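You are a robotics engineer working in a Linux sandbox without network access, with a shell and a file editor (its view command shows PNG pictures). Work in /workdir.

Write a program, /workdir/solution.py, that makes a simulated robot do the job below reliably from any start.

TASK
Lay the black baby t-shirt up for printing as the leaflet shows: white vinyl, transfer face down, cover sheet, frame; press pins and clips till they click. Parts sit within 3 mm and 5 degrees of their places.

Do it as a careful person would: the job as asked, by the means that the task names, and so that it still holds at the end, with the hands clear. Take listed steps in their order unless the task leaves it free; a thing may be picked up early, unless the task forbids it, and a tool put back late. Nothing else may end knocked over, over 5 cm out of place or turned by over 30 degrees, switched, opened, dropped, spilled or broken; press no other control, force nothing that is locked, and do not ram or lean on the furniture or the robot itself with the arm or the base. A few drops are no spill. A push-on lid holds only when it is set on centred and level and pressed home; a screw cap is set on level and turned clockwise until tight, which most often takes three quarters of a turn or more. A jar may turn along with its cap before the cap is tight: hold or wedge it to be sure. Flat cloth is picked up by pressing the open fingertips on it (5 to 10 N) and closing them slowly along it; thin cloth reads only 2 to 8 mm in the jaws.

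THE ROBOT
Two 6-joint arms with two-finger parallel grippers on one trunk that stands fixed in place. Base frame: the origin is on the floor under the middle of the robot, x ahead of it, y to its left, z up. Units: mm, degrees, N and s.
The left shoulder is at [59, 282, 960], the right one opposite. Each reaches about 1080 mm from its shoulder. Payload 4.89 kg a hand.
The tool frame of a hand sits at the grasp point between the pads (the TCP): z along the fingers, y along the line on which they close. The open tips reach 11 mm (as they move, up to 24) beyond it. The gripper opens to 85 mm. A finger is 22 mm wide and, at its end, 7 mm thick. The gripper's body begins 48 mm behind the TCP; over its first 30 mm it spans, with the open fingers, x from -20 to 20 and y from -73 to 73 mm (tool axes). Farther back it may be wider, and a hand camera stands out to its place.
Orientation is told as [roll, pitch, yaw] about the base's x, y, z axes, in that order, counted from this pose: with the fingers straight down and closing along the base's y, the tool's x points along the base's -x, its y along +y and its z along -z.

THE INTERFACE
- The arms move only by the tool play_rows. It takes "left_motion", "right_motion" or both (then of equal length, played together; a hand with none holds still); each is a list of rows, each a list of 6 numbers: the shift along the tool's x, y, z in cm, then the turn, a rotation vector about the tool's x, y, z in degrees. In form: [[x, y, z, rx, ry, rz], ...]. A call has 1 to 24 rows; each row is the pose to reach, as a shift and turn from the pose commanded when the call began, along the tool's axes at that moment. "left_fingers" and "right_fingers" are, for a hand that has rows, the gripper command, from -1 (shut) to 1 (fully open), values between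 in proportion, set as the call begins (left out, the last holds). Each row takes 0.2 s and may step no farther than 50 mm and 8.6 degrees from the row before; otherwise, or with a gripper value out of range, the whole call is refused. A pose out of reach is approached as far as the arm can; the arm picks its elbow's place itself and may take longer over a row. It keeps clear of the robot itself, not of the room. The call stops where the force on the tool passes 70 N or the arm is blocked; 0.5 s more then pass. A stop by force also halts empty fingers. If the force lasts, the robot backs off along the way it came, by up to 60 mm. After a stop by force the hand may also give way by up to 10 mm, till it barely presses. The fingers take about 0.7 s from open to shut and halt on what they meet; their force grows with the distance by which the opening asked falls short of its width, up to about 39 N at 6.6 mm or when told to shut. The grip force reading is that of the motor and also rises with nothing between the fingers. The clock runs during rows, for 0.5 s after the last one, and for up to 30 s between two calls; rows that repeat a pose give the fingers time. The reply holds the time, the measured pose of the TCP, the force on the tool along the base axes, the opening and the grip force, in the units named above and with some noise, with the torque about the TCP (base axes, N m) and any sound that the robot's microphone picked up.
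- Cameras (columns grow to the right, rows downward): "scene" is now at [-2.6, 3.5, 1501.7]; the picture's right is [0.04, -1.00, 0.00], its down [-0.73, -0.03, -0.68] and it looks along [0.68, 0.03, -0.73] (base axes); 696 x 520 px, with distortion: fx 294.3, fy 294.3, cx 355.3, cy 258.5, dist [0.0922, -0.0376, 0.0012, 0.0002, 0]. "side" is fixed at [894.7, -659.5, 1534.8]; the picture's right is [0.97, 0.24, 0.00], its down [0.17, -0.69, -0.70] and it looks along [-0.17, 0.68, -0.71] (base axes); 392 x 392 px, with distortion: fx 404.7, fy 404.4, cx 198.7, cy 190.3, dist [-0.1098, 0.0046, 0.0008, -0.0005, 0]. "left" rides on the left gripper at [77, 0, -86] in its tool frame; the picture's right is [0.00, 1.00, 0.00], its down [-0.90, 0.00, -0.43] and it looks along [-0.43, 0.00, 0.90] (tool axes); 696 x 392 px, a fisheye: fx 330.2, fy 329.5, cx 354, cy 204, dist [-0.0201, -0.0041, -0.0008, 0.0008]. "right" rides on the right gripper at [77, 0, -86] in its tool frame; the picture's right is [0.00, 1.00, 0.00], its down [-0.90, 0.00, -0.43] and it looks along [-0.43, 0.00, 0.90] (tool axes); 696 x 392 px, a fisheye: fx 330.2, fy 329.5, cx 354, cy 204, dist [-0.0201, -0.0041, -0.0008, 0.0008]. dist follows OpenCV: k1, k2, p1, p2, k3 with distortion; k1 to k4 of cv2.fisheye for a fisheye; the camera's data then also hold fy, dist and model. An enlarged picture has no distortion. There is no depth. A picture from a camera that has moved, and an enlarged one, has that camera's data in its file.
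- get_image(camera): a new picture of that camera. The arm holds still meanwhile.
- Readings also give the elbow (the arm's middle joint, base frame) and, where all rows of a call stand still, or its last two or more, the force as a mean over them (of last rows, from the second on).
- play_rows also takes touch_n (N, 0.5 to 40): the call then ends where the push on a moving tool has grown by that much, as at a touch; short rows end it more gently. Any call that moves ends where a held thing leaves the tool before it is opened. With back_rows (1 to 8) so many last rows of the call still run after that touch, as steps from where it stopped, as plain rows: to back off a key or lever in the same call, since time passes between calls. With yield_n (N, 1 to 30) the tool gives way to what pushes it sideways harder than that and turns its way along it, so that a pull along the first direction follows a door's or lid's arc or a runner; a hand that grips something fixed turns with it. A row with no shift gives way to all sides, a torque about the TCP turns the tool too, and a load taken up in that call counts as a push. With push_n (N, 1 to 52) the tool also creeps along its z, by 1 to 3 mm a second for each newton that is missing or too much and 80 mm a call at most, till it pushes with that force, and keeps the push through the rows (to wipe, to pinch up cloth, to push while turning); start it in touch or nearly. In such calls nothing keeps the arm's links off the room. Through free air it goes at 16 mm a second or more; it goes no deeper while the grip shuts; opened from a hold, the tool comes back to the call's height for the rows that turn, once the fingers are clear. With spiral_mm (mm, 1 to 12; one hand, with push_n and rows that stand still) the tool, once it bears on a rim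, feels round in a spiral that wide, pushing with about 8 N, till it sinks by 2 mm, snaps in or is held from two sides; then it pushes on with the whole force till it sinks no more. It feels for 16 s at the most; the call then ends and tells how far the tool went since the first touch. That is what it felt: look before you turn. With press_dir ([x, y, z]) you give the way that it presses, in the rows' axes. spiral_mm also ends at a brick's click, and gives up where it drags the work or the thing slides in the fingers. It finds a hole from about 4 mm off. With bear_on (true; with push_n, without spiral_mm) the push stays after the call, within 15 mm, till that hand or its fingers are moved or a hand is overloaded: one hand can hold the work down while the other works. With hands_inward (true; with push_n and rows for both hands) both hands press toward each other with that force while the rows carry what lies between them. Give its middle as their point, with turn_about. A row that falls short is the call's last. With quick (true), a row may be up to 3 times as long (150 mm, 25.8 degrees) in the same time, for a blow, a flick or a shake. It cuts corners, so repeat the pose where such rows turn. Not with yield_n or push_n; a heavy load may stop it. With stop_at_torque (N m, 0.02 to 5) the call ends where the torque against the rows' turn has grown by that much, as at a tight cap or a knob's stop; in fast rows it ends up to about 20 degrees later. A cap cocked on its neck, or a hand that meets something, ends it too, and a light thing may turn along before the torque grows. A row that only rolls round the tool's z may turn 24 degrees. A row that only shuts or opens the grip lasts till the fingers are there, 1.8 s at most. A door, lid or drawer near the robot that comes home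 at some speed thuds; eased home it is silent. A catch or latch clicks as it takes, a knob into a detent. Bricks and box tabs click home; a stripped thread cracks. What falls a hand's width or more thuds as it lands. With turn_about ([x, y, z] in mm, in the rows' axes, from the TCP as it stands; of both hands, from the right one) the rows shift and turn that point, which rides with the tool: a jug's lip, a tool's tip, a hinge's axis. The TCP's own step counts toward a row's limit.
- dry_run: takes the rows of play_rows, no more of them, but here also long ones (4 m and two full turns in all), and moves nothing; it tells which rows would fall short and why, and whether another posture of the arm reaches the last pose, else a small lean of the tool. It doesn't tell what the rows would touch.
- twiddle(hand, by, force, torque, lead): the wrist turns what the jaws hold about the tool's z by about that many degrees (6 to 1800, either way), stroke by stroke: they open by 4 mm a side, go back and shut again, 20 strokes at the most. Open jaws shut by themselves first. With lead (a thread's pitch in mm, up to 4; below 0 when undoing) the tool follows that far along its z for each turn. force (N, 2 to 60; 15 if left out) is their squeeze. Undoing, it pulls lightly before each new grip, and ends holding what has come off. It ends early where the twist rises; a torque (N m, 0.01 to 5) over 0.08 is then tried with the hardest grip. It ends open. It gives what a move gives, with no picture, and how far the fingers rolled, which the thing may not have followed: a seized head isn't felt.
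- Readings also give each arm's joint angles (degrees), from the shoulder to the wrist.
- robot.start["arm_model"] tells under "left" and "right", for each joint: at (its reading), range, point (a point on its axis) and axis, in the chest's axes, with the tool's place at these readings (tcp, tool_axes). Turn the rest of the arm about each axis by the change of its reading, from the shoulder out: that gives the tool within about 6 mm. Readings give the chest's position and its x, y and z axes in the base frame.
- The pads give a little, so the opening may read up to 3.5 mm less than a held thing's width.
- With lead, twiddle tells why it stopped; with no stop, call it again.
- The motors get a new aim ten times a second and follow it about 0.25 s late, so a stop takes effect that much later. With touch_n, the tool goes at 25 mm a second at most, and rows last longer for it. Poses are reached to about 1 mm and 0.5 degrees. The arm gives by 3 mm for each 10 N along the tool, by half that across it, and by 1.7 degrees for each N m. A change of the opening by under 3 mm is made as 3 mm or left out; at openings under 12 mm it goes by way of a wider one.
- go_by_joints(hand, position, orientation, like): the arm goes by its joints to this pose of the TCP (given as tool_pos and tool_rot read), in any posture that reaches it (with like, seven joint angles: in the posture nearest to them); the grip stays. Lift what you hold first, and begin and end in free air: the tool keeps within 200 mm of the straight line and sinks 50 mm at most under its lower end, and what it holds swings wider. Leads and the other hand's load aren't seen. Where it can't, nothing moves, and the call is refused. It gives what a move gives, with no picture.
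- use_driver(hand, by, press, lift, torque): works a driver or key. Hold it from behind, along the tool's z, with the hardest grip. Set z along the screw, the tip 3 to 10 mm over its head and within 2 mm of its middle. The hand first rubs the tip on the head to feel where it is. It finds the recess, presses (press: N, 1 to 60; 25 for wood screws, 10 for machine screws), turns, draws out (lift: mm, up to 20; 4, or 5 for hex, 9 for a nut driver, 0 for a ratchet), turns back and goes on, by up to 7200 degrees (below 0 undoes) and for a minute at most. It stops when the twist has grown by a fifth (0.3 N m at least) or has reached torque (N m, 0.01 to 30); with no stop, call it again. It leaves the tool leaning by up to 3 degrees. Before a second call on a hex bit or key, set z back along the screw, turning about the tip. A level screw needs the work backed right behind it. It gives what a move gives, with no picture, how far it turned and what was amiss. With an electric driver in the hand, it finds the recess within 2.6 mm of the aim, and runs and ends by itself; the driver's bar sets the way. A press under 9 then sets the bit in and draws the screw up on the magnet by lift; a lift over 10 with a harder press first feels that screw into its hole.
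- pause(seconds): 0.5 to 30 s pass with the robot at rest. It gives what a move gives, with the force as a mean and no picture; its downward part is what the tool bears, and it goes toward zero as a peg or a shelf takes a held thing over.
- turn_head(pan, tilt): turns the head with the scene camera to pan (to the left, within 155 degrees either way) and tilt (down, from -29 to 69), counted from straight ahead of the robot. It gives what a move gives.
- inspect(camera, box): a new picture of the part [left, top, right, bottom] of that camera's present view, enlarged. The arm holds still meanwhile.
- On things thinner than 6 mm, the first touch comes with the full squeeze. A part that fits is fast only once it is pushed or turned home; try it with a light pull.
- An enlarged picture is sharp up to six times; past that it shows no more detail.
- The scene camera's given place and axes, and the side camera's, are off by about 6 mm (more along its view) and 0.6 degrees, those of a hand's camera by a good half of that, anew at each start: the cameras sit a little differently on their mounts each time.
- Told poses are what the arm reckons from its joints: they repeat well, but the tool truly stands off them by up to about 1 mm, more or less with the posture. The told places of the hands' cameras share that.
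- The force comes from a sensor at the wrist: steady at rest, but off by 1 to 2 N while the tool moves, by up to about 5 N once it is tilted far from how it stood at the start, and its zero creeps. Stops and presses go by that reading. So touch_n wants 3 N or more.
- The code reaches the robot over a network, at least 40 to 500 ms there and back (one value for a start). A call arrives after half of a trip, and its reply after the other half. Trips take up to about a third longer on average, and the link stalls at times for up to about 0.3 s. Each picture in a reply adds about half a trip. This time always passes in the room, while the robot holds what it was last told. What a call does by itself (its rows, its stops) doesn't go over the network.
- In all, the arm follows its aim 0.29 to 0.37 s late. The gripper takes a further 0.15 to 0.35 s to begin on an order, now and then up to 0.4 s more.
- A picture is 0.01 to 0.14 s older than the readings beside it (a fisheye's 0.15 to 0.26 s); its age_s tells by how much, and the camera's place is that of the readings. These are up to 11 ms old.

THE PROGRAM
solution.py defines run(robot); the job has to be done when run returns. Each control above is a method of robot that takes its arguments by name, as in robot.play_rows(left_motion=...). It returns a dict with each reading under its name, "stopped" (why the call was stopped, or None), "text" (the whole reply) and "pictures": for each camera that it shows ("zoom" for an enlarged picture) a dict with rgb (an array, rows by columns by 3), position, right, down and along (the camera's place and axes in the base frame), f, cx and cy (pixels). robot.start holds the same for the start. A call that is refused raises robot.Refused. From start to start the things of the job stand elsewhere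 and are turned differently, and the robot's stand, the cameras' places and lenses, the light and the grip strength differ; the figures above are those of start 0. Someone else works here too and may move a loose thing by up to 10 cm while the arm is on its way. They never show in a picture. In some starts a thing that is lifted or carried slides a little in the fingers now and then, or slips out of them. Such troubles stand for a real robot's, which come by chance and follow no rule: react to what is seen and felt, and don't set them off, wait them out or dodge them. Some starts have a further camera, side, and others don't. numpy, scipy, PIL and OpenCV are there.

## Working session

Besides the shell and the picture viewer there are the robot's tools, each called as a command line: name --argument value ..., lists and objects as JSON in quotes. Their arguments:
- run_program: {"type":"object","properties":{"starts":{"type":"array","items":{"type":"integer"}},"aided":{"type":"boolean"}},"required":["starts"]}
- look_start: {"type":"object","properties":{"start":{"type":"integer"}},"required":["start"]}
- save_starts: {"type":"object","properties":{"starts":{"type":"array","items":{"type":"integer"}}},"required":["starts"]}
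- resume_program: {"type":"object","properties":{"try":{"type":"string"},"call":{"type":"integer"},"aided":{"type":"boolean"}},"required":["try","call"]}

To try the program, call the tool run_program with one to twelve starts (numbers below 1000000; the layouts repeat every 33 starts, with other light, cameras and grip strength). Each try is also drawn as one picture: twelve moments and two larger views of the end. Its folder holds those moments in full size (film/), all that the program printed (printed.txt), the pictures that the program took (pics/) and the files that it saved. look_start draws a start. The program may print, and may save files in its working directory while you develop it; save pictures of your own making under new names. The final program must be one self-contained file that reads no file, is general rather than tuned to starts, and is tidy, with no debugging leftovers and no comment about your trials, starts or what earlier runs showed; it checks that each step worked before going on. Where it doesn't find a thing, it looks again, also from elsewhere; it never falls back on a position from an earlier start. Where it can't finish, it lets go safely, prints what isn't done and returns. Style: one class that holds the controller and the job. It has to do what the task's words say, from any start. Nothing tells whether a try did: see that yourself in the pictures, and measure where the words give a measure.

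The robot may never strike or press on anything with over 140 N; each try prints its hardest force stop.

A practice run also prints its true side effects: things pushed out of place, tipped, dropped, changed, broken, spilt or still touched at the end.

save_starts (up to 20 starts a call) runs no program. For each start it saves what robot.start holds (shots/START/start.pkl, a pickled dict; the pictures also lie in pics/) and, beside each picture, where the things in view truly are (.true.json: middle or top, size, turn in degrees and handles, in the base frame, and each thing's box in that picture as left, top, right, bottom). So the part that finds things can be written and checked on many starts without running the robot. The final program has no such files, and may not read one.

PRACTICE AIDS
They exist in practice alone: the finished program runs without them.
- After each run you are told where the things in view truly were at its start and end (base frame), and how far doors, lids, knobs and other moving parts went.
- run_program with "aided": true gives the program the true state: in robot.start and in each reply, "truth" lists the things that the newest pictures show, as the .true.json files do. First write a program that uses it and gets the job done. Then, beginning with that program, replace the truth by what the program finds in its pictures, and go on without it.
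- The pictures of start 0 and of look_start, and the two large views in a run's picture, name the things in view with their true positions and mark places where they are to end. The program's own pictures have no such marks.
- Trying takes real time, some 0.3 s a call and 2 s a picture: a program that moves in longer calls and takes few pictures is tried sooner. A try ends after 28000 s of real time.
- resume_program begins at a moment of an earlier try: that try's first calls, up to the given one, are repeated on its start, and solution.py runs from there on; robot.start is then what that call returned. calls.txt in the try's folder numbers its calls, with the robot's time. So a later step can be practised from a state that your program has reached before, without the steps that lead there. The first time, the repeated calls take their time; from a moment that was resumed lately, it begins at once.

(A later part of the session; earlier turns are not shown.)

```bash
cd /workdir && cat src/20_body.py src/30_move.py
```

```text
    # ------------------------------------------------------------------ the robot's body and the room

    def arm(self, hand, poses):
        """The arm's posture at tool poses: its spare stretch, its wrist's roll and bend, and its joints' places."""
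        side = self.SIDE[hand]
        base = np.multiply(self.SHOULDER, (1, side, 1))
        along = poses[:, :3, 2]
        wrist = poses[:, :3, 3] - self.WRIST_TO_TCP * along
        to_wrist = wrist - base
        spread = np.maximum(np.hypot(to_wrist[:, 0], to_wrist[:, 1]), self.WRIST_ASIDE)
        pan = np.arctan2(to_wrist[:, 1], to_wrist[:, 0]) + side * np.arcsin(self.WRIST_ASIDE / spread)
        out = np.stack([np.cos(pan), np.sin(pan), 0 * pan], 1)
        across = np.cross([0, 0, 1.0], out)
        ahead = np.cross(along, across)
        bend = np.linalg.norm(ahead, axis=1)
        ahead /= np.maximum(bend, 1e-9)[:, None]
        knuckle = wrist - self.WRIST_AHEAD * ahead
        far, high = np.sum((knuckle - base) * out, 1), knuckle[:, 2] - base[2]
        stretch = np.hypot(far, high)
        cosine = (self.UPPER_ARM ** 2 + stretch ** 2 - self.FOREARM ** 2) / (2 * self.UPPER_ARM * stretch)
        rise = np.arctan2(high, far) + np.arccos(np.clip(cosine, -1, 1))
        elbow = base + self.UPPER_ARM * (np.cos(rise)[:, None] * out + np.sin(rise)[:, None] * [0, 0, 1])
        roll = np.degrees(np.arctan2(-np.sum(poses[:, :3, 1] * ahead, 1), -np.sum(poses[:, :3, 0] * ahead, 1)))
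        return self.STRETCH_LIMIT - stretch, roll, bend, (base, elbow, knuckle, wrist, -side * across)

    def links(self, hand, poses):
        """Balls (x, y, z, r) along the arm's links at tool poses."""
        base, elbow, knuckle, wrist, inward = self.arm(hand, poses)[3]
        along = poses[:, :3, 2]
        links = [((base + elbow) / 2 + 138 * inward, elbow + 138 * inward, 3, 58),
                 (elbow + 138 * inward, elbow - 10 * inward, 3, 62),
                 (elbow + 7 * inward, knuckle - 127 * inward, 11, 62),
                 (knuckle - 147 * inward, knuckle - 90 * inward, 3, 62),
                 (knuckle - 90 * inward, knuckle, 3, 50),
                 (knuckle, wrist + 0.1 * (wrist - knuckle), 4, 48),
                 (wrist - 20 * along, wrist + 90 * along, 5, 45)]
        return np.stack([np.c_[a + (b - a) * share, np.full(len(a), radius)]
                         for a, b, count, radius in links for share in np.linspace(0, 1, count)], 1)

    def reach(self, hand, poses):
        """Spare stretch at each pose; below 0 where the arm can't take it."""
        spare, roll, bend, _ = self.arm(hand, np.asarray(poses))
        return np.where((np.abs(roll) > self.ROLL_LIMIT) | (bend < 0.4) | (spare > 560), -100.0, spare)

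    @classmethod
    @functools.cache
    def gripper(cls, opening):
        """Balls (x, y, z, r) that fill the gripper, in the tool frame."""
        half, tip = opening / 2, cls.tip_reach(opening)
        crank = np.array([57 + 5 * opening / 85, -65 - 24 * opening / 85])
        balls = []
        for s in (-1, 1):
            balls += [(x, s * (half + y), tip - 1, 1) for x in (-10, 0, 10) for y in (1, 6.5)]
            balls += [(x, s * (half + 3.8), tip - z, 3.8) for x in (-7.4, 0, 7.4) for z in range(4, 38, 5)]
            balls += [(x, s * (half + 8), tip - z, 4.5) for x in (-4, 4) for z in range(11, 40, 7)]
            balls += [(x, s * (half + y), tip - z, 8) for x in (-7, 7) for y, z in ((8, 44), (17, 48))]
            for share in np.linspace(0, 1, 5):
                y, z = np.array([half + 25.5, tip - 51]) * (1 - share) + crank * share
                balls += [(x, s * y, z, 8.5) for x in (-8, 8)]
                y, z = np.array([half + 7.5, tip - 54]) * (1 - share) + np.array([13, -72]) * share
                balls += [(x, s * y, z, 7.5) for x in (-12.5, 0, 12.5)]
            balls += [(0, s * 20, -72, 23), (0, s * 45, -78, 12)]
        balls += [(0, 0, z, 39) for z in (-98, -116, -134)]
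        balls += [(81, 0, -94, 22), (58, 0, -108, 9)]
        balls += [(-40, y, z, 15) for y in (-6, 6) for z in (-80, -98)]
        return np.array(balls, float)

    @staticmethod
    def solids(pose, boxes, rounding=0.0):
        """Rows of (turn 9, middle 3, half size 3, rounding in plan) for boxes given in a pose's frame."""
        boxes = np.asarray(boxes, float).reshape(-1, 3, 2)
        middles = boxes.mean(2) @ pose[:3, :3].T + pose[:3, 3]
        turns = np.tile(pose[:3, :3].ravel(), (len(boxes), 1))
        return np.c_[turns, middles, np.ptp(boxes, axis=2) / 2, np.full(len(boxes), rounding)]

    @classmethod
    def rod(cls, pose, x, y, radius, bottom, top):
        return cls.solids(pose, [(x - radius, x + radius, y - radius, y + radius, bottom, top)], radius)

    @staticmethod
    def gaps(balls, solids):
        """Distance from each ball (any leading shape) to the nearest solid."""
        flat = balls.reshape(-1, 4)
        nearest = np.full(len(flat), 200.0)
        low, high = flat[:, :3].min(0) - 100, flat[:, :3].max(0) + 100
        for row in solids:
            turn, middle, half, rounding = row[:9].reshape(3, 3), row[9:12], row[12:15], row[15]
            extent = np.abs(turn) @ half
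            if np.any(middle + extent < low) or np.any(middle - extent > high):
                continue
            q = np.abs((flat[:, :3] - middle) @ turn) - half
            qx, qy = q[:, 0] + rounding, q[:, 1] + rounding
            plan = np.hypot(np.maximum(qx, 0), np.maximum(qy, 0)) + np.minimum(np.maximum(qx, qy), 0) - rounding
            gap = np.hypot(np.maximum(plan, 0), np.maximum(q[:, 2], 0)) + np.minimum(np.maximum(plan, q[:, 2]), 0)
            nearest = np.minimum(nearest, gap - flat[:, 3])
        return nearest.reshape(balls.shape[:-1])

    @staticmethod
    def carried(poses, balls):
        """Balls given in the tool frame, at each of the poses."""
        points = np.einsum("nij,kj->nki", poses[:, :3, :3], balls[:, :3]) + poses[:, None, :3, 3]
        return np.dstack([points, np.tile(balls[:, 3], (len(poses), 1))])

    def set_table(self, table):
        """Places the furniture round the work table."""
        self.table = table
        leaf = self.LEAFLET
        foot = table @ self.pose((leaf["foot"], 0, 0), (0, leaf["lean"], 0))
        self.furniture = np.vstack([self.solids(table, self.CUPBOARD + self.NEIGHBOURS),
                                    self.solids(foot, [(0, 150, *leaf["y"], 0, leaf["length"])])])

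    @staticmethod
    def kind(name):
        return name.split()[0]

    def shape(self, name, pose):
        """The solids of one thing. A pin's or clip's frame has z along it, from its lower end."""
        kind = self.kind(name)
        if kind == "pin":
            return np.vstack([self.rod(pose, 0, 0, 4, 0, self.PIN_LENGTH),
                              self.rod(pose, 0, 0, 6.5, self.PIN_STUB, self.PIN_STUB + 5)])
        if kind == "clip":
            return self.rod(pose, 0, 0, self.CLIP_RADIUS, 0, self.CLIP_HEIGHT)
        if kind == "block":
            return self.solids(pose, [self.BLOCK])
        if kind == "platen":
            return np.vstack([self.solids(pose, [(*self.PLATEN, -self.PLATEN_HEIGHT, 0)])]
                             + [self.rod(pose, x, y, 4.5, 0, self.POST_TOP) for x, y in self.POSTS])
        part = self.FLAT[kind]
        rows = [self.solids(pose, [(*plate, 0, part["thick"]) for plate in part["plates"]]
                            + [self.CLOTH] * (kind == "shirt"))]
        for x, y, turn, width, gauge, top in part["tabs"]:
            rows.append(self.solids(pose @ self.level(x, y, 0, turn),
                                    [(-width / 2, width / 2, -gauge / 2, gauge / 2, 0, top)]))
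        return np.vstack(rows)

    def clutter(self, *without):
        """The solids of everything on the table but the named things."""
        rows = [self.shape(name, pose) for name, pose in self.things.items() if name not in without]
        return np.vstack(rows + [np.zeros((0, 16))])

    def filling(self, name, step=10.0):
        """Small balls over the faces of a thing, in its own frame."""
        balls = []
        for row in self.shape(name, np.eye(4)):
            half, rounding = row[12:15], row[15]
            inner = half - [rounding, rounding, min(rounding, half[2])]
            grid = np.meshgrid(*[np.linspace(-h, h, int(np.ceil(2 * h / step)) + 1) for h in inner])
            points = np.stack(grid, -1).reshape(-1, 3) @ row[:9].reshape(3, 3).T + row[9:12]
            balls.append(np.c_[points, np.full(len(points), rounding)])
        return np.vstack(balls)

    def room(self, hand, poses, opening, clutter=None, load=None):
        """Least gap at each pose between arm, gripper or load and the room; below 0 if out of reach."""
        poses = np.asarray(poses)
        result = np.where(self.reach(hand, poses) < 0, -100.0, 100.0)
        able = result > 0
        if self.furniture is None or not able.any():
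            return result
        hand_balls = self.gripper(opening)
        balls = self.carried(poses[able], hand_balls if load is None else np.vstack([hand_balls, load]))
        links = self.links(hand, poses[able])
        top = self.table[2, 3]
        bulky = np.flatnonzero(hand_balls[:, 3] > 5)
        least = [self.gaps(balls, self.furniture).min(1) - 2,
                 self.gaps(links, self.furniture).min(1) - 6,
                 (links[..., 2] - links[..., 3]).min(1) - top - 70,
                 (balls[:, bulky, 2] - balls[:, bulky, 3]).min(1) - top - 4]
        if clutter is not None:
            least.append(self.gaps(balls, clutter).min(1))
        result[able] = np.min(least, axis=0)
        return result

    # ------------------------------------------------------------------ moving

    def tool(self, hand):
        """The measured pose of a hand."""
        result = np.eye(4)
        result[:3, :3] = Rotation.from_euler("xyz", self.state[hand + "_tool_rot"], degrees=True).as_matrix()
        result[:3, 3] = self.state[hand + "_tool_pos"]
        return result @ self.DOWN

    def opening(self, hand):
        return max(self.state[hand + "_width"], 0.0)

    def force(self, hand):
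        return np.array(self.state[hand + "_wrist_force"])

    def note(self, reply):
        self.state.update(reply)
        self.heard += " " + reply["text"]
        return reply

    def rows(self, hand, poses, opening=None, **options):
        """One call through these poses; returns why it stopped, if it did."""
        back = np.linalg.inv(self.tool(hand))
        rows = [(self.twist(back @ pose) * [0.1, 0.1, 0.1, 1, 1, 1]).tolist() for pose in poses]
        options[hand + "_motion"] = rows
        if opening is not None:
            options[hand + "_fingers"] = float(np.clip(opening / 42.5 - 1, -1, 1))
        return self.note(self.robot.play_rows(**options))["stopped"]

    def set_fingers(self, hand, opening):
        self.rows(hand, [self.tool(hand)], opening)
        return self.opening(hand)

    def follow(self, hand, path, opening=None):
        """Runs along a finely stepped path, easing in and out; returns why it stopped, if it did."""
        pieces = np.array_split(np.asarray(path), int(np.ceil(len(path) / 36)))
        for piece in pieces:
            count = len(piece)
            picks = sorted({0, count - 1, max(count - 2, 0), *range(0, count, 2)})
            stopped = self.rows(hand, [piece[i] for i in picks] + [piece[-1]] * 2, opening)
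            opening = None
            if stopped:
                return stopped
        return None

    def line(self, hand, goal, opening=None, step=12.0):
        return self.follow(hand, self.blend(self.tool(hand), goal, step=step), opening)

    def settle(self, hand, goal, within=0.5):
        """Comes to a nearby pose and corrects what the joints' friction leaves over."""
        for _ in range(4):
            error = self.twist(np.linalg.inv(self.tool(hand)) @ goal)
            aside = np.linalg.norm((goal[:3, 3] - self.tool(hand)[:3, 3]) * [1, 1, 0.5])
            if aside < within and np.linalg.norm(error[3:]) < 0.7 * within:
                return None
            stopped = self.line(hand, goal, step=6.0)
            if stopped:
                return stopped
            within *= 1.2
        return None

    def feel(self, hand, goal, force=4.0, step=1.5):
        """Creeps toward a pose till something is touched; returns why it stopped, if it did."""
        path = self.blend(self.tool(hand), goal, step=step)
        for piece in np.array_split(path, int(np.ceil(len(path) / 22))):
            stopped = self.rows(hand, list(piece) + [piece[-1]], touch_n=force)
            if stopped:
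                return stopped
        return None

    def load(self):
        """Balls that fill the held thing, in the tool frame."""
        if self.held is None:
            return None
        balls = self.filling(self.held["name"], 25.0)
        return np.c_[self.apply(self.held["pose"], balls[:, :3]), balls[:, 3]]

    def route(self, hand, start, goal, opening, load=None, without=()):
        """A free path between two poses that are clear of the table's things, or None."""
        clutter = self.clutter(*without)
        ends = self.room(hand, [start, goal], opening, clutter, load)
        if ends[1] < 0:
            return None
        need = min(6.0, ends[1] - 1.5, ends[0] - 1.5)

        def placed(position, turned):
            result = turned.copy()
            result[:3, 3] = position
            return result

        here, there = start[:3, 3], goal[:3, 3]
        high = max(here[2], there[2])
        middle = (here + there) / 2
        centre = middle if self.table is None else self.apply(self.table, (-130, 40 * self.SIDE[hand], 0))
        hubs = [(*middle[:2], high), (*centre[:2], high), (*centre[:2], high + 70),
                (*((centre + middle) / 2)[:2], high + 30), (600, 200 * self.SIDE[hand], 1040)]
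        plans = [[], [placed(there, start)], [placed(here, goal)]]
        plans += [[placed(hub, start), placed(hub, goal)] for hub in hubs]
        for hub in hubs[1:]:
            upright = [self.tool_pose(hub, self.yaw_of(pose @ self.DOWN)) for pose in (start, goal)]
            plans += [[placed(hub, upright[0]), placed(hub, upright[1])]] if load is None else []
        for stops, long_way in itertools.product(plans, (False, True)):
            poses = [start, *stops, goal]
            turns = [abs((self.yaw_of(b @ self.DOWN) - self.yaw_of(a @ self.DOWN) + 180) % 360 - 180)
                     for a, b in zip(poses, poses[1:])]
            path = np.concatenate([self.blend(a, b, long_way and i == np.argmax(turns))
                                   for i, (a, b) in enumerate(zip(poses, poses[1:]))])
            spare, roll, _, _ = self.arm(hand, path)
            if np.abs(np.diff(np.r_[self.arm(hand, start[None])[1], roll])).max() > 90 or spare.min() < -3:
                continue
            gap = self.room(hand, path, opening, clutter, load)
            astray = np.cumprod(gap <= -100).astype(bool) & (ends[0] <= -100)
            if np.all((gap >= max(need, -20)) | astray):
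                return path
        return None

    def travel(self, hand, goal, opening=None):
        """Takes a hand through free air to a pose, with the other out of its way."""
        other = self.HANDS[1 - self.HANDS.index(hand)]
        if goal[0, 3] > 480:
            self.park(other)
        mine = self.held if self.held and self.held["hand"] == hand else None
        wide = max(self.opening(hand), opening or 0.0)
        for _ in range(3):
            path = self.route(hand, self.tool(hand), goal, wide, self.load() if mine else None,
                              (mine["name"],) if mine else ())
            if path is None:
                raise RuntimeError(f"no free way for the {hand} hand")
            stopped = self.follow(hand, path, opening)
            if stopped and mine:
                return stopped
            if np.linalg.norm(self.tool(hand)[:3, 3] - goal[:3, 3]) < 4:
                return None
        raise RuntimeError(f"the {hand} hand does not get to its place")

    def park(self, hand):
        rest = self.tool_pose((420, 400 * self.SIDE[hand], 1040), 0)
        if np.linalg.norm(self.tool(hand)[:3, 3] - rest[:3, 3]) > 20:
            self.travel(hand, rest)
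```

```bash
cd /workdir && cat src/60_plan.py
```

```text
    # ------------------------------------------------------------------ planning

    @classmethod
    def resting(cls, kind):
        """A thing's pose on the table, in a level frame there; a pin rests on its collar and its tip."""
        if kind != "pin":
            return np.eye(4)
        return cls.pose((0, 0, 5.8), (0, 95.1, 0)) @ cls.pose((0, 0, -cls.PIN_LENGTH / 2))

    @classmethod
    def upright_grip(cls, floor, top, yaw, lean, aside=0.0, width=0.0):
        """The tool pose round something upright at the origin, with the fingers' lowest edge at a height."""
        height = floor + 11 * abs(np.sin(np.radians(lean)))
        along = aside - np.tan(np.radians(lean)) * max(top - height, 0) / 2
        return cls.level(0, 0, 0, yaw) @ cls.tool_pose((along, 0, height), 0, lean, opening=width)

    @classmethod
    def pin_grip(cls, station, slope, flip):
        """The tool pose across a lying pin, this far from its foot; slope > 0 leans toward its tip."""
        sine, cosine = np.sin(np.radians(slope)), np.cos(np.radians(slope))
        along = station - cls.PIN_LENGTH / 2 - 11 * cosine * np.clip(slope / 25, -1, 1)
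        return cls.tool_pose((along, 0, 0.8 + 11 * abs(sine)), flip, -slope if flip else slope)

    @classmethod
    @functools.cache
    def grips(cls, kind, any_way):
        """Grips on a resting thing, without a hand: those by which it can be laid or, if asked, any."""
        found, product = [], itertools.product
        if kind in cls.FLAT:
            floor = cls.FLAT[kind]["thick"] + 2.5
            for (x, y, turn, width, gauge, top), flip, lean in product(cls.FLAT[kind]["tabs"], (0, 180), range(-48, 49, 8)):
                tab = cls.level(x, y, 0, turn)
                found.append((abs(lean) / 4, tab @ cls.upright_grip(floor, top, flip, lean), 18.0, gauge))
                if any_way and gauge > 2:
                    found += [(6 + abs(lean) / 4 + abs(aside), tab @ cls.upright_grip(floor, top, flip + 90, lean, aside, width),
                               width + 12.0, width) for aside in (0, -6, 6)]
        elif kind == "clip":
            found = [(abs(lean) / 2 + 1.5 * abs(aside) + floor - 4,
                      cls.upright_grip(floor, cls.CLIP_HEIGHT, yaw, lean, aside), 26.0, 16.0)
                     for yaw, lean, aside, floor in product(range(0, 360, 10), range(-30, 41, 10), (0, -3, 3, -6, 6),
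                                                            (4, 10) if any_way else (4,))
                     if floor + 11 * abs(np.sin(np.radians(lean))) < 14]
        elif not any_way:
            found = [(abs(station - 34) / 3, cls.pin_grip(station, slope, flip), 20.0, 8.0)
                     for station, slope, flip in product((31, 34, 37, 40), range(30, 61, 5), (0, 180))
                     if station - 22 * np.cos(np.radians(slope)) + 6 * np.sin(np.radians(slope)) > 18]
        else:
            found = [(abs(station - 22) / 4 + abs(slope) / 5, cls.pin_grip(station, slope, flip), 22.0, 13.0)
                     for station, slope, flip in product(range(-2, 47, 4), range(-50, 51, 10), (0, 180))
                     if station > 2 or slope >= 0]
            for skew, aside, flip in product(range(-18, 19, 6), np.arange(-7.5, 8, 1.5), (90, 270)):
                if abs(aside) + cls.PIN_LENGTH / 2 * abs(np.sin(np.radians(skew))) < 8.3:
                    found.append((10 + abs(skew) / 3 + abs(aside) / 2, cls.upright_grip(0.8, 0, flip + skew, 0, aside, 47),
                                  58.0, cls.PIN_LENGTH))
        back = np.linalg.inv(cls.resting(kind))
        return [cls.Hold(cost, None, back @ grip, opening, width) for cost, grip, opening, width in found]

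    def lifts(self, name, out=(0, 0, 0)):
        """The shifts of the hand as it comes down to a resting thing and as it lifts it."""
        heights = (0, 20, self.HOVER, self.HOVER + 30 * (name in self.FLAT))
        shifts = {(0, 0, height) for height in heights[:3]} | {(*out[:2], height) for height in heights}
        return sorted(shifts, key=lambda shift: shift[2])

    def ease(self, hand, tools, opening, clutter, shifts):
        """A cost for how tight a hand finds these poses, each shifted in all these ways; infinite if too tight."""
        costs = np.full(len(tools), np.inf)
        spare = self.reach(hand, tools)
        index = np.flatnonzero(spare > 6)
        gap = np.full(len(index), 100.0)
        for shift in shifts:
            if len(index):
                gap = np.minimum(gap, self.room(hand, tools[index] + self.pose(shift) - np.eye(4), opening, clutter))
                index, gap = index[gap > 1.2], gap[gap > 1.2]
        costs[index] = 20 / gap + np.maximum(50 - spare[index], 0) / 8
        return costs

    def holds(self, grips, pose, clutter, shifts):
        """The holds that either hand can take with these grips on a thing at a pose, the best first."""
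        found = []
        for hand, opening in itertools.product(self.HANDS, {grip.opening for grip in grips}):
            group = [grip for grip in grips if grip.opening == opening]
            costs = self.ease(hand, pose @ np.array([grip.grip for grip in group]), opening, clutter, shifts)
            found += [grip._replace(cost=grip.cost + cost, hand=hand) for grip, cost in zip(group, costs) if cost < np.inf]
        return sorted(found, key=lambda hold: hold.cost)

    def varied(self, holds, count):
        """The best few of the holds for each hand, none much like another."""
        chosen = {hand: [] for hand in self.HANDS}
        for hold in holds:
            others = chosen[hold.hand]
            if len(others) < count and all(np.abs(hold.grip - other.grip)[:3, :3].max() > 0.2 for other in others):
                others.append(hold)
        return sum(chosen.values(), [])

    def best_holds(self, holds, poses, clutter, shifts):
        """For each of a thing's poses, the least cost of one of the holds there, and which it is."""
        costs = np.array([hold.cost + self.ease(hold.hand, poses @ hold.grip, hold.opening, clutter, shifts)
                          for hold in holds])
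        return costs.min(0), costs.argmin(0)

    def reach_costs(self, holds, poses):
        """The same by the arms' reach alone."""
        spare = np.array([self.reach(hold.hand, poses @ hold.grip) for hold in holds])
        costs = np.where(spare > 6, np.maximum(60 - spare, 0) / 6, np.inf) + [[hold.cost] for hold in holds]
        return costs.min(0)

    def places(self, name):
        """The poses in which a part may end."""
        kind, platen = self.kind(name), self.things["platen"]
        if kind in self.FLAT:
            turns = (0, 180) if kind == "frame" else (0,)
            return np.array([platen @ self.level(0, 0, self.FLAT[kind]["seat"], turn) for turn in turns])
        spots, height = (self.PIN_HOLES, -self.PIN_STUB) if kind == "pin" else (self.POSTS, self.CLIP_SEAT)
        taken = [self.things[other][:2, 3] for other in self.laid if self.kind(other) == kind]
        return np.array([platen @ self.level(x, y, height, turn) for x, y in spots for turn in range(0, 360, 15)
                         if all(np.linalg.norm(self.apply(platen, (x, y, 0))[:2] - other) > 20 for other in taken)])

    def lay_with(self, name, hold, clutter):
        """The hold with the cost of laying the part by it added, and the place that is easiest."""
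        goals = self.places(name)
        tools = goals @ hold.grip
        costs = self.ease(hold.hand, tools, hold.opening, clutter, self.lifts(name))
        costs += np.degrees(np.arccos(np.clip(-tools[:, 2, 2], -1, 1))) / 20
        return hold._replace(cost=hold.cost + costs.min()), goals[costs.argmin()]

    def way_out(self, name, pose, clutter):
        """The level shift that draws a resting thing clear of the platen's overhang, or None."""
        balls = self.carried(pose[None], self.filling(name, 5.0))[0]
        platen = self.solids(self.things["platen"], [(*self.PLATEN, -200, 200)])
        if self.gaps(balls, platen).min() > 3:
            return np.zeros(3)
        others = np.vstack([self.furniture, clutter[np.linalg.norm(clutter[:, 9:11] - platen[0, 9:11], axis=1) > 1]])
        least = min(self.gaps(balls + (0, 0, 2.5, 0), others).min() - 0.5, 1.5)
        ways = [np.array([np.cos(angle), np.sin(angle), 0, 0]) for angle in np.radians(np.arange(0, 360, 15))]
        for distance in range(2, 70, 2):
            ways = [way for way in ways if self.gaps(balls + distance * way + (0, 0, 2.5, 0), others).min() > least]
            gaps = [self.gaps(balls + distance * way, platen).min() for way in ways]
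            if ways and max(gaps) > 4:
                return distance * ways[np.argmax(gaps)][:3]
        return None

    def plan_lay(self, name, pose, clutter):
        """The best move straight to the part's place, or None."""
        out = self.way_out(name, pose, clutter)
        if out is None:
            return None
        holds = self.holds(self.grips(self.kind(name), False), pose, clutter, self.lifts(name, out))
        options = [self.lay_with(name, hold, clutter) for hold in (self.varied(holds, 6) if "clip" in name else holds[:40])]
        hold, goal = min(options, key=lambda option: option[0].cost, default=(None, None))
        return self.Move("lay", hold, goal, out) if hold and hold.cost < np.inf else None

    def free_space(self, name, clutter, keep_clear=None):
        """A function that tells how far a resting thing, at each of many poses, is from all else on the table."""
        step, half = 3.0, np.array(self.TABLE_HALF)
        grid = np.dstack(np.meshgrid(*[np.arange(-h, h + step, step) for h in half], [0.4], indexing="ij"))
        points = self.apply(self.table, grid)
        free = self.gaps(np.dstack([points, np.zeros(points.shape[:2])]), np.vstack([self.furniture, clutter]))
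        free = np.minimum(free, (half - np.abs(grid[..., :2])).min(2))
        if keep_clear is not None:
            free = np.minimum(free, cKDTree(keep_clear[:, :2]).query(points[..., :2])[0] - 15)
        balls = self.filling(name, 12.0)
        balls = balls[np.unique(self.apply(self.resting(self.kind(name)), balls[:, :3])[:, :2].round(), axis=0,
                                return_index=True)[1]]

        def clearance(poses):
            at = self.carried(np.linalg.inv(self.table) @ poses, balls)
            cells = np.clip(np.round((at[..., :2] + half) / step).astype(int), 0, np.subtract(free.shape, 1))
            return (free[cells[..., 0], cells[..., 1]] - at[..., 3]).min(1)
        return clearance

    def plan_shift(self, name, pose, clutter, keep_clear=None):
        """A move to a free spot on the table from which the part can be laid, or None."""
        kind, out = self.kind(name), self.way_out(name, pose, clutter)
        holds = [] if out is None else self.holds(self.grips(kind, True), pose, clutter, self.lifts(name, out))
        if not holds:
            return None
        holds = self.varied(holds, 8)
        onward = self.varied([grip._replace(hand=hand) for grip in sorted(self.grips(kind, False), key=lambda grip: grip.cost)
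                              for hand in self.HANDS], 4 if kind == "clip" else 30)
        if keep_clear is None:
            onward = [self.lay_with(name, hold, clutter)[0] for hold in onward]
            onward = [hold for hold in onward if hold.cost < np.inf]
        if not onward:
            return None
        clearance = self.free_space(name, clutter, keep_clear)
        step, least = (12, 7) if kind in self.FLAT else (25, 16)
        places = np.array(list(itertools.product(*[np.arange(50 - h, h - 49, step) for h in self.TABLE_HALF])))
        spots, costs = [], []
        for yaw in range(0, 360, 15):
            poses = np.tile(self.level(0, 0, 0, yaw), (len(places), 1, 1))
            poses[:, :2, 3] = places
            poses = self.table @ poses @ self.resting(kind)
            free = clearance(poses)
            spots.append(poses[free > least])
            costs.append(20 * least / np.minimum(free[free > least], 3.5 * least))
        spots = np.concatenate(spots)
        if not len(spots):
            return None
        costs = np.concatenate(costs) + np.linalg.norm(spots[:, :3, 3] - pose[:3, 3], axis=1) / 60
        guess = costs + self.reach_costs(holds, spots) + self.reach_costs(onward, spots)
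        order = np.argsort(guess)[:min(np.isfinite(guess).sum(), 1500)]
        options = []
        for first in range(0, len(order), 60):
            index = order[first:first + 60]
            there, which = self.best_holds(holds, spots[index], clutter, self.lifts(name))
            index, which, there = index[there < np.inf], which[there < np.inf], there[there < np.inf]
            if len(index):
                totals = costs[index] + there + self.best_holds(onward, spots[index], clutter, self.lifts(name))[0]
                options += [option for option in zip(totals, which, index) if option[0] < np.inf]
            if len(options) > 10:
                break
        if not options:
            return None
        _, which, index = min(options)
        return self.Move("shift", holds[which], spots[index], out)

    @classmethod
    @functools.cache
    def presses(cls, kind):
        """Ways to set the fingertips on top of a resting thing, for dragging it."""
        if kind == "pin":
            back = np.linalg.inv(cls.resting(kind))
            return [cls.Hold(abs(aside), None, back @ cls.level(-10, 0, 0, yaw) @ cls.tool_pose((aside, 0, 13), 0), 0.0, 0.0)
                    for yaw in range(0, 360, 10) for aside in (0, -3.5, 3.5, -7, 7)]
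        x0, x1, y0, y1, _, top = cls.CLOTH if kind == "shirt" else (*cls.FLAT[kind]["plates"][0], 0, cls.FLAT[kind]["thick"])
        found = []
        for x, y, yaw, lean, opening in itertools.product(
                np.linspace(x0 + 14, x1 - 14, 5), np.linspace(y0 + 14, y1 - 14, 5), range(0, 360, 15),
                range(-48, 49, 12), (0.0, 44.0)):
            grip = cls.level(x, y, 0, yaw) @ cls.upright_grip(top, 0, 0, lean, width=opening)
            tips = cls.apply(cls.level(x, y, 0, yaw), [(0, -opening / 2, 0), (0, opening / 2, 0)])[:, :2]
            if np.all((tips > (x0 + 12, y0 + 12)) & (tips < (x1 - 12, y1 - 12))):
                off_centre = np.hypot(x - (x0 + x1) / 2, y - (y0 + y1) / 2)
                found.append(cls.Hold(abs(lean) / 8 + off_centre / 8 + 5 * (opening == 0), None, grip, opening, 0.0))
        return found

    def plan_drag(self, name, pose, clutter):
        """A straight drag under the fingertips to where the thing can be gripped, or None."""
        kind = self.kind(name)
        if kind not in ("pad", "shirt", "pin"):
            return None
        clearance = self.free_space(name, clutter)
        start = clearance(pose[None])[0]
        if kind == "pin":
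            heading = np.arctan2(pose[1, 2], pose[0, 2])
            headings, lengths = heading + np.radians([0, 180]), np.arange(5.0, 130, 5)
        else:
            headings, lengths = np.radians(np.arange(0, 360, 5)), np.arange(10.0, 300, 10)
        shifts = []
        for heading in headings:
            way = np.outer(lengths, (np.cos(heading), np.sin(heading), 0))
            free = clearance(np.array([self.shifted(pose, shift) for shift in way]))
            fine = np.cumprod(free >= np.minimum(start - 2.5 + lengths / 30, 8)).astype(bool)
            shifts += [(length / 25 + 40 / np.clip(free[:i + 1], 2, 20).mean(), shift)
                       for i, (length, shift) in enumerate(zip(lengths[fine], way[fine]))]
        if not shifts:
            return None
        goals = np.array([self.shifted(pose, shift) for _, shift in shifts])
        grips = [grip._replace(hand=hand) for grip in sorted(self.grips(kind, True), key=lambda grip: grip.cost)
                 for hand in self.HANDS]
        grips = self.varied(grips, 40)
        costs = np.array([cost for cost, _ in shifts])
        guess = costs + self.reach_costs(grips, goals)
        order = np.argsort(guess)[:min(np.isfinite(guess).sum(), 200)]
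        if not len(order):
            return None
        totals = costs[order] + self.best_holds(grips, goals[order], clutter, self.lifts(name))[0]
        tabs = self.shape(name, pose)[-1:] if kind in self.FLAT else np.zeros((0, 16))
        presses = self.presses(kind)
        presses = [press for press, spare in zip(presses, np.max(
            [self.reach(hand, pose @ np.array([press.grip for press in presses])) for hand in self.HANDS], 0)) if spare > 6]
        presses = sorted(presses, key=lambda press: press.cost)[:1500]
        presses = self.holds(presses, pose, np.vstack([clutter, tabs]), self.lifts(name)[:3]) if presses else []
        for index in order[np.argsort(totals)[:min(np.isfinite(totals).sum(), 10)]]:
            shift = shifts[index][1] * min(1.0, self.DRAG_STEP / np.linalg.norm(shifts[index][1]))
            way = [shift / 2, shift, shift + (0, 0, self.HOVER)]
            for press in presses[:60]:
                if self.ease(press.hand, (pose @ press.grip)[None], press.opening, clutter, way)[0] < np.inf:
                    return self.Move("drag", press, self.shifted(pose, shift), shifts[index][1])
        return None

    def swept(self, name, pose, move):
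        """Balls that fill the room that a move takes up near the table."""
        poses = [self.shifted(pose, share * move.out) for share in np.linspace(0, 1, 12)] + [move.goal]
        tools = np.array([pose, poses[-2], move.goal]) @ move.hold.grip
        balls = np.vstack([self.carried(np.array(poses), self.filling(name)).reshape(-1, 4),
                           self.carried(tools, self.gripper(move.hold.opening)).reshape(-1, 4)])
        return balls[balls[:, 2] - balls[:, 3] < self.table[2, 3] + 30]

    def next_move(self, name):
        """What to move next, and how, to get a part laid: the part itself or a pin or clip in its way."""
        pose = self.things[name]
        small = [other for other in self.things
                 if self.kind(other) in self.ROUND and other != name and other not in self.laid]
        for planners in ((self.plan_lay, self.plan_shift), (self.plan_drag,)):
            for planner in planners:
                move = planner(name, pose, self.clutter(name))
                if move:
                    return name, move
            for planner in planners if small else ():
                move = planner(name, pose, self.clutter(name, *small))
                if move:
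                    swept = self.swept(name, pose, move)
                    gaps = {other: self.gaps(swept, self.shape(other, self.things[other])).min() for other in small}
                    for other in sorted((other for other in small if gaps[other] < 18), key=gaps.get):
                        aside = (self.plan_shift(other, self.things[other], self.clutter(other), swept)
                                 or self.plan_drag(other, self.things[other], self.clutter(other)))
                        if aside:
                            return other, aside
        return name, None
```

```bash
cd /workdir && cat src/70_skills.py; cat devlib.py d3.py ck.py
```

```text
    # ------------------------------------------------------------------ taking and laying

    def corners(self, name, pose, margin):
        """Points round a thing, for a picture to take in."""
        signs = np.array(list(itertools.product((-1, 1), repeat=3)))
        return np.vstack([(signs * (row[12:15] + [margin, margin, 0])) @ row[:9].reshape(3, 3).T + row[9:12]
                          for row in self.shape(name, pose)])

    def restock(self):
        """Looks the table over, from other places if need be, till every loose part is found."""
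        views = []
        for _ in range(3):
            views = self.survey(views) + views
            missing = self.take_stock(views)
            if not missing:
                return
        raise RuntimeError("not found: " + ", ".join(missing))

    def locate(self, name):
        """Measures a loose part from close by."""
        kind, views = self.kind(name), []
        for _ in range(3):
            near = self.middle(name, self.things[name])
            span = 115 if kind in self.FLAT else 40
            views.append(self.look(self.patch(self.level(*near), (-span, span, -span, span)),
                                   distance=260.0 if kind in self.FLAT else 220.0, unlike=views))
            if kind in self.FLAT:
                pose = self.spot_flat(name, views[-1:], near)
            else:
                found = self.spot_small(kind, views[-1], (name,), near, span)
                pose = max(found, key=lambda item: item[0])[1] if found else None
            if pose is None:
                self.restock()
                continue
            self.things[name] = pose
            if kind != "pin" or self.collar_seen(views[-1], pose) > 0.35:
                return
        raise RuntimeError(f"the {name} could not be measured")

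    def remeasure(self, name, hand):
        """The pose of a resting part as the hand over it sees it, or None if it isn't where it was."""
        kind, pose, screens = self.kind(name), self.things[name], self.screens(name)
        view = self.picture(hand, self.corners(name, pose, 8))
        doubt = {"pin": [0.1, 1.5, 2, 2, 0.1, 0.02], "clip": [3, 3, 0.3, 0.02, 0.02, 0.02]}
        pose, share = self.fit([view], name, pose, doubt.get(kind, [3, 3, 0.7, 0.05, 0.05, 1.5]), (3.5, 2, 1.2, 1), screens)
        self.say("remeasure", name, round(share, 2), self.twist(np.linalg.inv(self.things[name]) @ pose))
        return pose if share > 0.3 else None

    def come_over(self, name, hold):
        """Brings a hand down to just over its hold on a resting thing; returns that hold's pose, or None."""
        self.travel(hold.hand, self.raised(self.things[name] @ hold.grip, self.HOVER), hold.opening)
        pose = self.remeasure(name, hold.hand)
        if pose is None:
            return None
        self.things[name], tool = pose, pose @ hold.grip
        self.line(hold.hand, self.raised(tool, 26))
        self.settle(hold.hand, self.raised(tool, 26))
        return tool

    def pick(self, name, move):
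        """Grips a resting part and lifts it; returns whether it is held."""
        hold, hand, kind = move.hold, move.hold.hand, self.kind(name)
        tool = self.come_over(name, hold)
        if tool is None:
            return False
        pose = self.things[name]
        slack = (self.tip_reach(hold.opening) - self.tip_reach(hold.width)) * tool[2, 2]
        touched = self.feel(hand, self.raised(tool, -3.5 - slack if kind == "pin" else 0.0))
        self.say("down", touched is not None, self.tool(hand)[:3, 3] - tool[:3, 3], self.force(hand))
        if touched and self.tool(hand)[2, 3] > tool[2, 3] + 2.5:
            self.line(hand, self.raised(tool, self.HOVER))
            return False
        if kind == "pin":
            pose = self.raised(pose, self.tool(hand)[2, 3] - tool[2, 3] + 0.8 + slack)
            if slack > 1:
                self.rows(hand, [self.raised(self.tool(hand), slack + 0.5)] * 2)
        width = self.set_fingers(hand, hold.width - 4 if hold.width > 20 else 0.0)
        self.say("width", width, self.state[hand + "_grip_force"], self.force(hand))
        held = np.linalg.inv(self.tool(hand)) @ pose
        held[1, 3] = np.linalg.inv(hold.grip)[1, 3]
        self.held = dict(name=name, hand=hand, pose=held, hold=hold)
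        del self.things[name]
        if not self.gripping():
            self.let_go()
            return False
        start = self.tool(hand)
        if np.any(move.out):
            self.line(hand, self.raised(start, 3), step=2.0)
            self.line(hand, self.shifted(start, move.out + (0, 0, 3)), step=3.0)
        start = self.shifted(start, move.out)
        self.line(hand, self.raised(start, 14), step=4.0)
        self.line(hand, self.raised(start, self.lifts(name)[-1][2]))
        self.say("lifted", self.opening(hand), self.force(hand), self.state[hand + "_wrist_torque"])
        return self.check_hold()

    def gripping(self):
        """Whether the fingers' opening fits the hold."""
        width = self.held["hold"].width
        return max(0.6 * width - 1, width - 7) < self.opening(self.held["hand"]) + 0.3 < width + 3

    def set_down(self, goal):
        """Puts the held thing on the table."""
        name, hand = self.held["name"], self.held["hand"]
        tool = self.carry_pose(goal)
        self.travel(hand, self.raised(tool, self.lifts(name)[-1][2]))
        self.line(hand, self.raised(tool, 24))
        self.feel(hand, self.raised(tool, -4))
        self.say("set down", self.tool(hand)[:3, 3] - tool[:3, 3])
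        self.let_go()
        self.things[name] = goal

    def drag(self, name, move):
        """Presses the fingertips on a thing and draws it along the table."""
        hand, shift = move.hold.hand, move.goal[:3, 3] - self.things[name][:3, 3]
        tool = self.come_over(name, move.hold)
        if tool is None:
            return
        zero = self.force(hand)[2]
        if self.feel(hand, self.raised(tool, -5)) and self.tool(hand)[2, 3] < tool[2, 3] + 3:
            for _ in range(6):
                missing = 10 - (self.force(hand)[2] - zero)
                if missing < 2:
                    break
                self.rows(hand, [self.raised(self.tool(hand), -0.3 * missing)] * 2)
            self.say("drag", self.tool(hand)[2, 3] - tool[2, 3], self.force(hand))
            self.line(hand, self.shifted(self.tool(hand), shift), step=4.0)
            self.say("dragged", self.force(hand))
            self.things[name] = self.shifted(self.things[name], shift)
        self.line(hand, self.raised(self.tool(hand), self.HOVER))

    def check_hold(self, view=None):
        """Measures how the part sits in the fingers; returns whether it is still there."""
        name, hand, held = self.held["name"], self.held["hand"], self.held["pose"]
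        kind, pose = self.kind(name), self.tool(hand) @ held
        view = view or self.picture(hand, self.corners(name, pose, 8))
        if kind in self.ROUND:
            return self.gripping()
        pose, share = self.fit([view], name, pose, [2, 0.2, 2, 3, 3, 1], (7, 4, 2, 1.2, 1))
        self.say("hold", round(share, 2), self.twist(np.linalg.inv(self.tool(hand) @ held) @ pose))
        if kind in self.FLAT:
            self.held["pose"] = np.linalg.inv(self.tool(hand)) @ pose
        return share > 0.3

    def carry_pose(self, pose):
        """The tool pose that puts the held part at a pose."""
        return pose @ np.linalg.inv(self.held["pose"])

    def sight_platen(self, hand, view, screens):
        """The platen's pose as one picture shows it."""
        pose, share = self.fit([view], "platen", self.platen[hand], [1, 1, 0.5, 0.02, 0.02, 0.3], (2.5, 1.5, 1), screens)
        self.say("platen", round(share, 2), self.twist(np.linalg.inv(self.platen[hand]) @ pose))
        return pose if share > 0.4 else self.platen[hand]

    def let_go(self):
        name, hand = self.held["name"], self.held["hand"]
        self.things[name] = self.tool(hand) @ self.held["pose"]
        self.set_fingers(hand, self.held["hold"].opening)
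        self.held = None
        self.line(hand, self.raised(self.tool(hand), self.HOVER))

    def lay_flat(self, goal):
        """Lowers the held flat part to its place on the platen."""
        name, hand = self.held["name"], self.held["hand"]
        place = np.linalg.inv(self.things["platen"]) @ goal
        entry = 8.0 if name == "pad" else self.PIN_TOP + 4 - place[2, 3]
        platen = self.platen[hand]
        self.travel(hand, self.carry_pose(self.raised(platen @ place, 58 - place[2, 3])))
        for height in (entry + 8, entry):
            pose = self.tool(hand) @ self.held["pose"]
            view = self.picture(hand, np.vstack([self.corners(name, pose, 5), self.corners("platen", platen, 0)]))
            self.check_hold(view)
            platen = self.sight_platen(hand, view, np.vstack([self.clutter("platen"), self.shape(name, pose)]))
            self.line(hand, self.carry_pose(self.raised(platen @ place, height)), step=6.0)
        self.settle(hand, self.carry_pose(self.raised(platen @ place, entry)), 0.4)
        f0 = self.force(hand)
        touched = self.feel(hand, self.carry_pose(self.raised(platen @ place, -6)), 4.0, 1.2)
        self.say("laid", touched is not None, self.twist(np.linalg.inv(platen) @ self.tool(hand) @ self.held["pose"]), self.force(hand) - f0)
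        self.let_go()
        view = self.picture(hand, self.corners(name, self.things[name], 8))
        pose, share = self.fit([view], name, self.things[name], [2, 2, 3, 2, 2, 1], (4, 2, 1.2, 1))
        self.say("rests", round(share, 2), self.twist(np.linalg.inv(platen) @ pose))
        self.things[name] = pose

    def press(self, hand, floor, rim):
        """Presses down ever harder till a click is heard, or till it bears hard above the rim's height."""
        zero, self.heard = self.force(hand)[2], ""
        self.feel(hand, self.raised(self.tool(hand), floor - self.tool(hand)[2, 3]), 4.0, 1.0)
        for _ in range(24):
            push = self.force(hand)[2] - zero
            self.say("   push", round(push, 1), round(self.tool(hand)[2, 3] - floor, 1), self.opening(hand))
            if self.clicked() or push > 50 or (push > 20 and self.tool(hand)[2, 3] > rim):
                break
            self.rows(hand, [self.raised(self.tool(hand), -depth) for depth in (1.0, 2.0, 2.0)])
        return self.clicked()

    def clicked(self):
        return re.search(r"heard:.*(snap|click)", self.heard) is not None

    def push_home(self, goal):
        """Sets the held pin into its hole or the held clip onto its post; returns whether it clicked."""
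        name, hand = self.held["name"], self.held["hand"]
        kind = self.kind(name)
        entry = self.PIN_STUB if kind == "pin" else self.POST_TOP - self.CLIP_SEAT
        goal = self.platen[hand] @ np.linalg.inv(self.things["platen"]) @ goal
        tool = self.carry_pose(goal)
        self.travel(hand, self.raised(tool, self.HOVER + 10))
        if not self.check_hold():
            return False
        clicked = False
        for aside in self.SEARCH:
            over = self.shifted(tool, (*aside, entry + 3))
            self.line(hand, over)
            self.settle(hand, over, 0.4)
            self.picture(hand, self.corners(name, self.raised(goal, entry), 14))
            clicked = self.press(hand, tool[2, 3] - 2, tool[2, 3] + entry - 2.5)
            if clicked or self.tool(hand)[2, 3] < tool[2, 3] + entry - 2.5:
                break
            self.line(hand, over)
        self.say("pushed", clicked, self.twist(np.linalg.inv(goal) @ self.tool(hand) @ self.held["pose"]), self.opening(hand))
        self.ease_off(hand)
        self.let_go()
        self.things[name] = goal
        return clicked

    def ease_off(self, hand, left=3.0):
        """Takes back a downward push."""
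        for _ in range(6):
            push = self.force(hand)[2] - left
            if push < 1:
                return
            self.rows(hand, [self.raised(self.tool(hand), 0.3 * push)] * 2)

    def straighten(self, name, across):
        """Stands a seated pin upright by shutting the fingers on it from above, along a given heading."""
        foot = self.things[name][:3, 3]
        options = []
        for hand, turn in itertools.product(self.HANDS, (90, -90)):
            place = self.platen[hand] @ np.linalg.inv(self.things["platen"]) @ self.level(*foot)
            tool = self.tool_pose(place[:3, 3] + (0, 0, self.PIN_STUB + 10), across + turn)
            cost = self.ease(hand, tool[None], 20.0, self.clutter(name), self.lifts(name))[0]
            options.append((cost + np.linalg.norm(self.tool(hand)[:3, 3] - foot) / 100, hand, tool))
        cost, hand, tool = min(options, key=lambda option: option[0])
        if np.isfinite(cost):
            self.travel(hand, self.raised(tool, self.HOVER), 20.0)
            self.line(hand, tool)
            self.settle(hand, tool, 0.4)
            width = self.set_fingers(hand, 0.0)
            self.say("straighten", width, self.force(hand))
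            self.set_fingers(hand, 20.0)
            self.line(hand, self.raised(tool, self.HOVER))

import pickle, time, traceback
np.set_printoptions(suppress=True, precision=2, linewidth=170)
class Dev(LayUp):
    def __init__(self, robot):
        if 'left' not in robot.start.get('pictures',{}) or 'right' not in robot.start['pictures']:
            robot.start['pictures']={h:dict(f=330.2,cx=354,cy=204) for h in self.HANDS}
        super().__init__(robot); self.cks={}; self.log=[]; self.truth={}; self.ncall=0; self.t0=time.time()
        self.keep(robot.start)
    def keep(self, r):
        if r.get('truth'): self.truth=r['truth']
    def say(self,*a): print(f"[{self.ncall} t={self.state['time']:.0f}]",*a)
    def note(self, r):
        self.ncall+=1; self.keep(r)
        known=('time','left_','right_','chest','head pan','left joints','right joints')
        extra=[l for l in r['text'].split('\n') if not l.startswith(known)]
        super().note(r)
        extra=[l.replace('the force on the tool changed by as much as was asked; the commanded pose now lies on the row\'s line, as far along as the tool got','TOUCH') for l in extra]
        extra=[l for l in extra if not l.startswith('hardest press')]
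        if extra: self.say('   >>',' | '.join(extra)[:300])
        return r
    def enlarged(self, camera, box):
        keep={}
        def grab(rgb): keep['rgb']=rgb; return LayUp.tones(rgb)
        self.tones=grab
        v=super().enlarged(camera, box); self.ncall+=1
        v['n']=self.ncall; v['rgb']=keep['rgb']
        self.log.append({**{k:x for k,x in v.items() if k not in('tones','fingers')},'tag':[f.name for f in traceback.extract_stack()][-6:-1],'things':dict(self.things),'held':{k:x for k,x in self.held.items() if k!='hold'} if self.held else None,
            'tool':None if camera=='scene' else self.tool(camera),'opening':None if camera=='scene' else self.opening(camera),'lens_error':dict(self.lens_error)})
        return v
    def dump(self):
        pickle.dump(dict(views=self.log,lens_error=self.lens_error,platen=self.platen,table=self.table,wood=self.wood,things=self.things,laid=self.laid,cks=self.cks),open('log.pkl','wb'))
    def tr(self,*names,cam='scene'):
        r=self.robot.get_image(camera=cam); self.ncall+=1
        self.say('truth',[(self.NM[t['name']][0],t['centre'],t['yaw'],t['tilt'],t['foot_top_z']) for t in r.get('truth',[]) if t['name'] in self.NM and self.NM[t['name']][0] in names])
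    def show(self,T): return np.r_[T[:3,3],self.yaw_of(T),self.tilt_of(T)]
    NM={'silicone pad':('pad',24.5),'black baby t-shirt':('shirt',28.5),'white vinyl sheet':('vinyl',-10),'sunrise transfer card':('transfer',-10),'brown cover sheet':('cover',-10),'hold-down frame':('frame',0),'pin block':('block',0),'register pin':('pin',0),'push clip':('clip',0)}
    KEYS=('lenses','lens_error','wood','platen','things','laid','held')
    def checkpoint(self,tag):
        import copy
        self.cks[tag]=(self.state['time'],copy.deepcopy({k:getattr(self,k) for k in self.KEYS})); self.say('==',tag)
    def restore(self,blob):
        import base64
        for k,v in pickle.loads(base64.b64decode(blob)).items(): setattr(self,k,v)
        self.set_platen(self.things['platen'])
def run(robot):
    J=Dev(robot)
    try:
        if CK: J.restore(CK)
        else: J.find_workplace(); J.restock()
        for name in ORDER:
            if name in J.laid: continue
            for step in range(8):
                J.checkpoint(f'{name}.{step}')
                J.locate(name)
                n,m=J.next_move(name)
                if m is None: J.say('no plan',name); return
                if n!=name: J.locate(n)
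                J.say(n,m.how,m.hold.hand,'lean',np.degrees(np.arcsin((J.things[n]@m.hold.grip)[2,0])).round(),'w',m.hold.width,'out',m.out,'goal',J.show(m.goal))
                if m.how=='drag': J.drag(n,m); continue
                if not J.pick(n,m): J.say('pick failed'); return
                if m.how=='shift': J.set_down(m.goal); continue
                J.tr(J.kind(name),cam=m.hold.hand)
                (J.lay_flat if name in J.FLAT else J.push_home)(m.goal); J.laid.append(name)
                J.tr(J.kind(name),cam=m.hold.hand)
                break
        J.checkpoint('end')
    finally:
        J.dump(); print('cpu',time.process_time(),'wall',time.time()-J.t0)
ORDER=LayUp.PARTS[:7]
# usage: ck.py run tag  -> appends CK to solution.py, prints the call number
import sys,pickle,base64,re
run,tag=sys.argv[1:3]; t,st=pickle.load(open(f'runs/{run}/log.pkl','rb'))['cks'][tag]
open('solution.py','a').write(f"\nCK={base64.b64encode(pickle.dumps(st))!r}\n")
print(t); L=open(f'runs/{run}/calls.txt').read().split('\n')
for l in L:
    m=re.findall(r'[\d.]+',l)
    if len(m)>1 and abs(float(m[1])-t)<1.5: print(l[:100])
```

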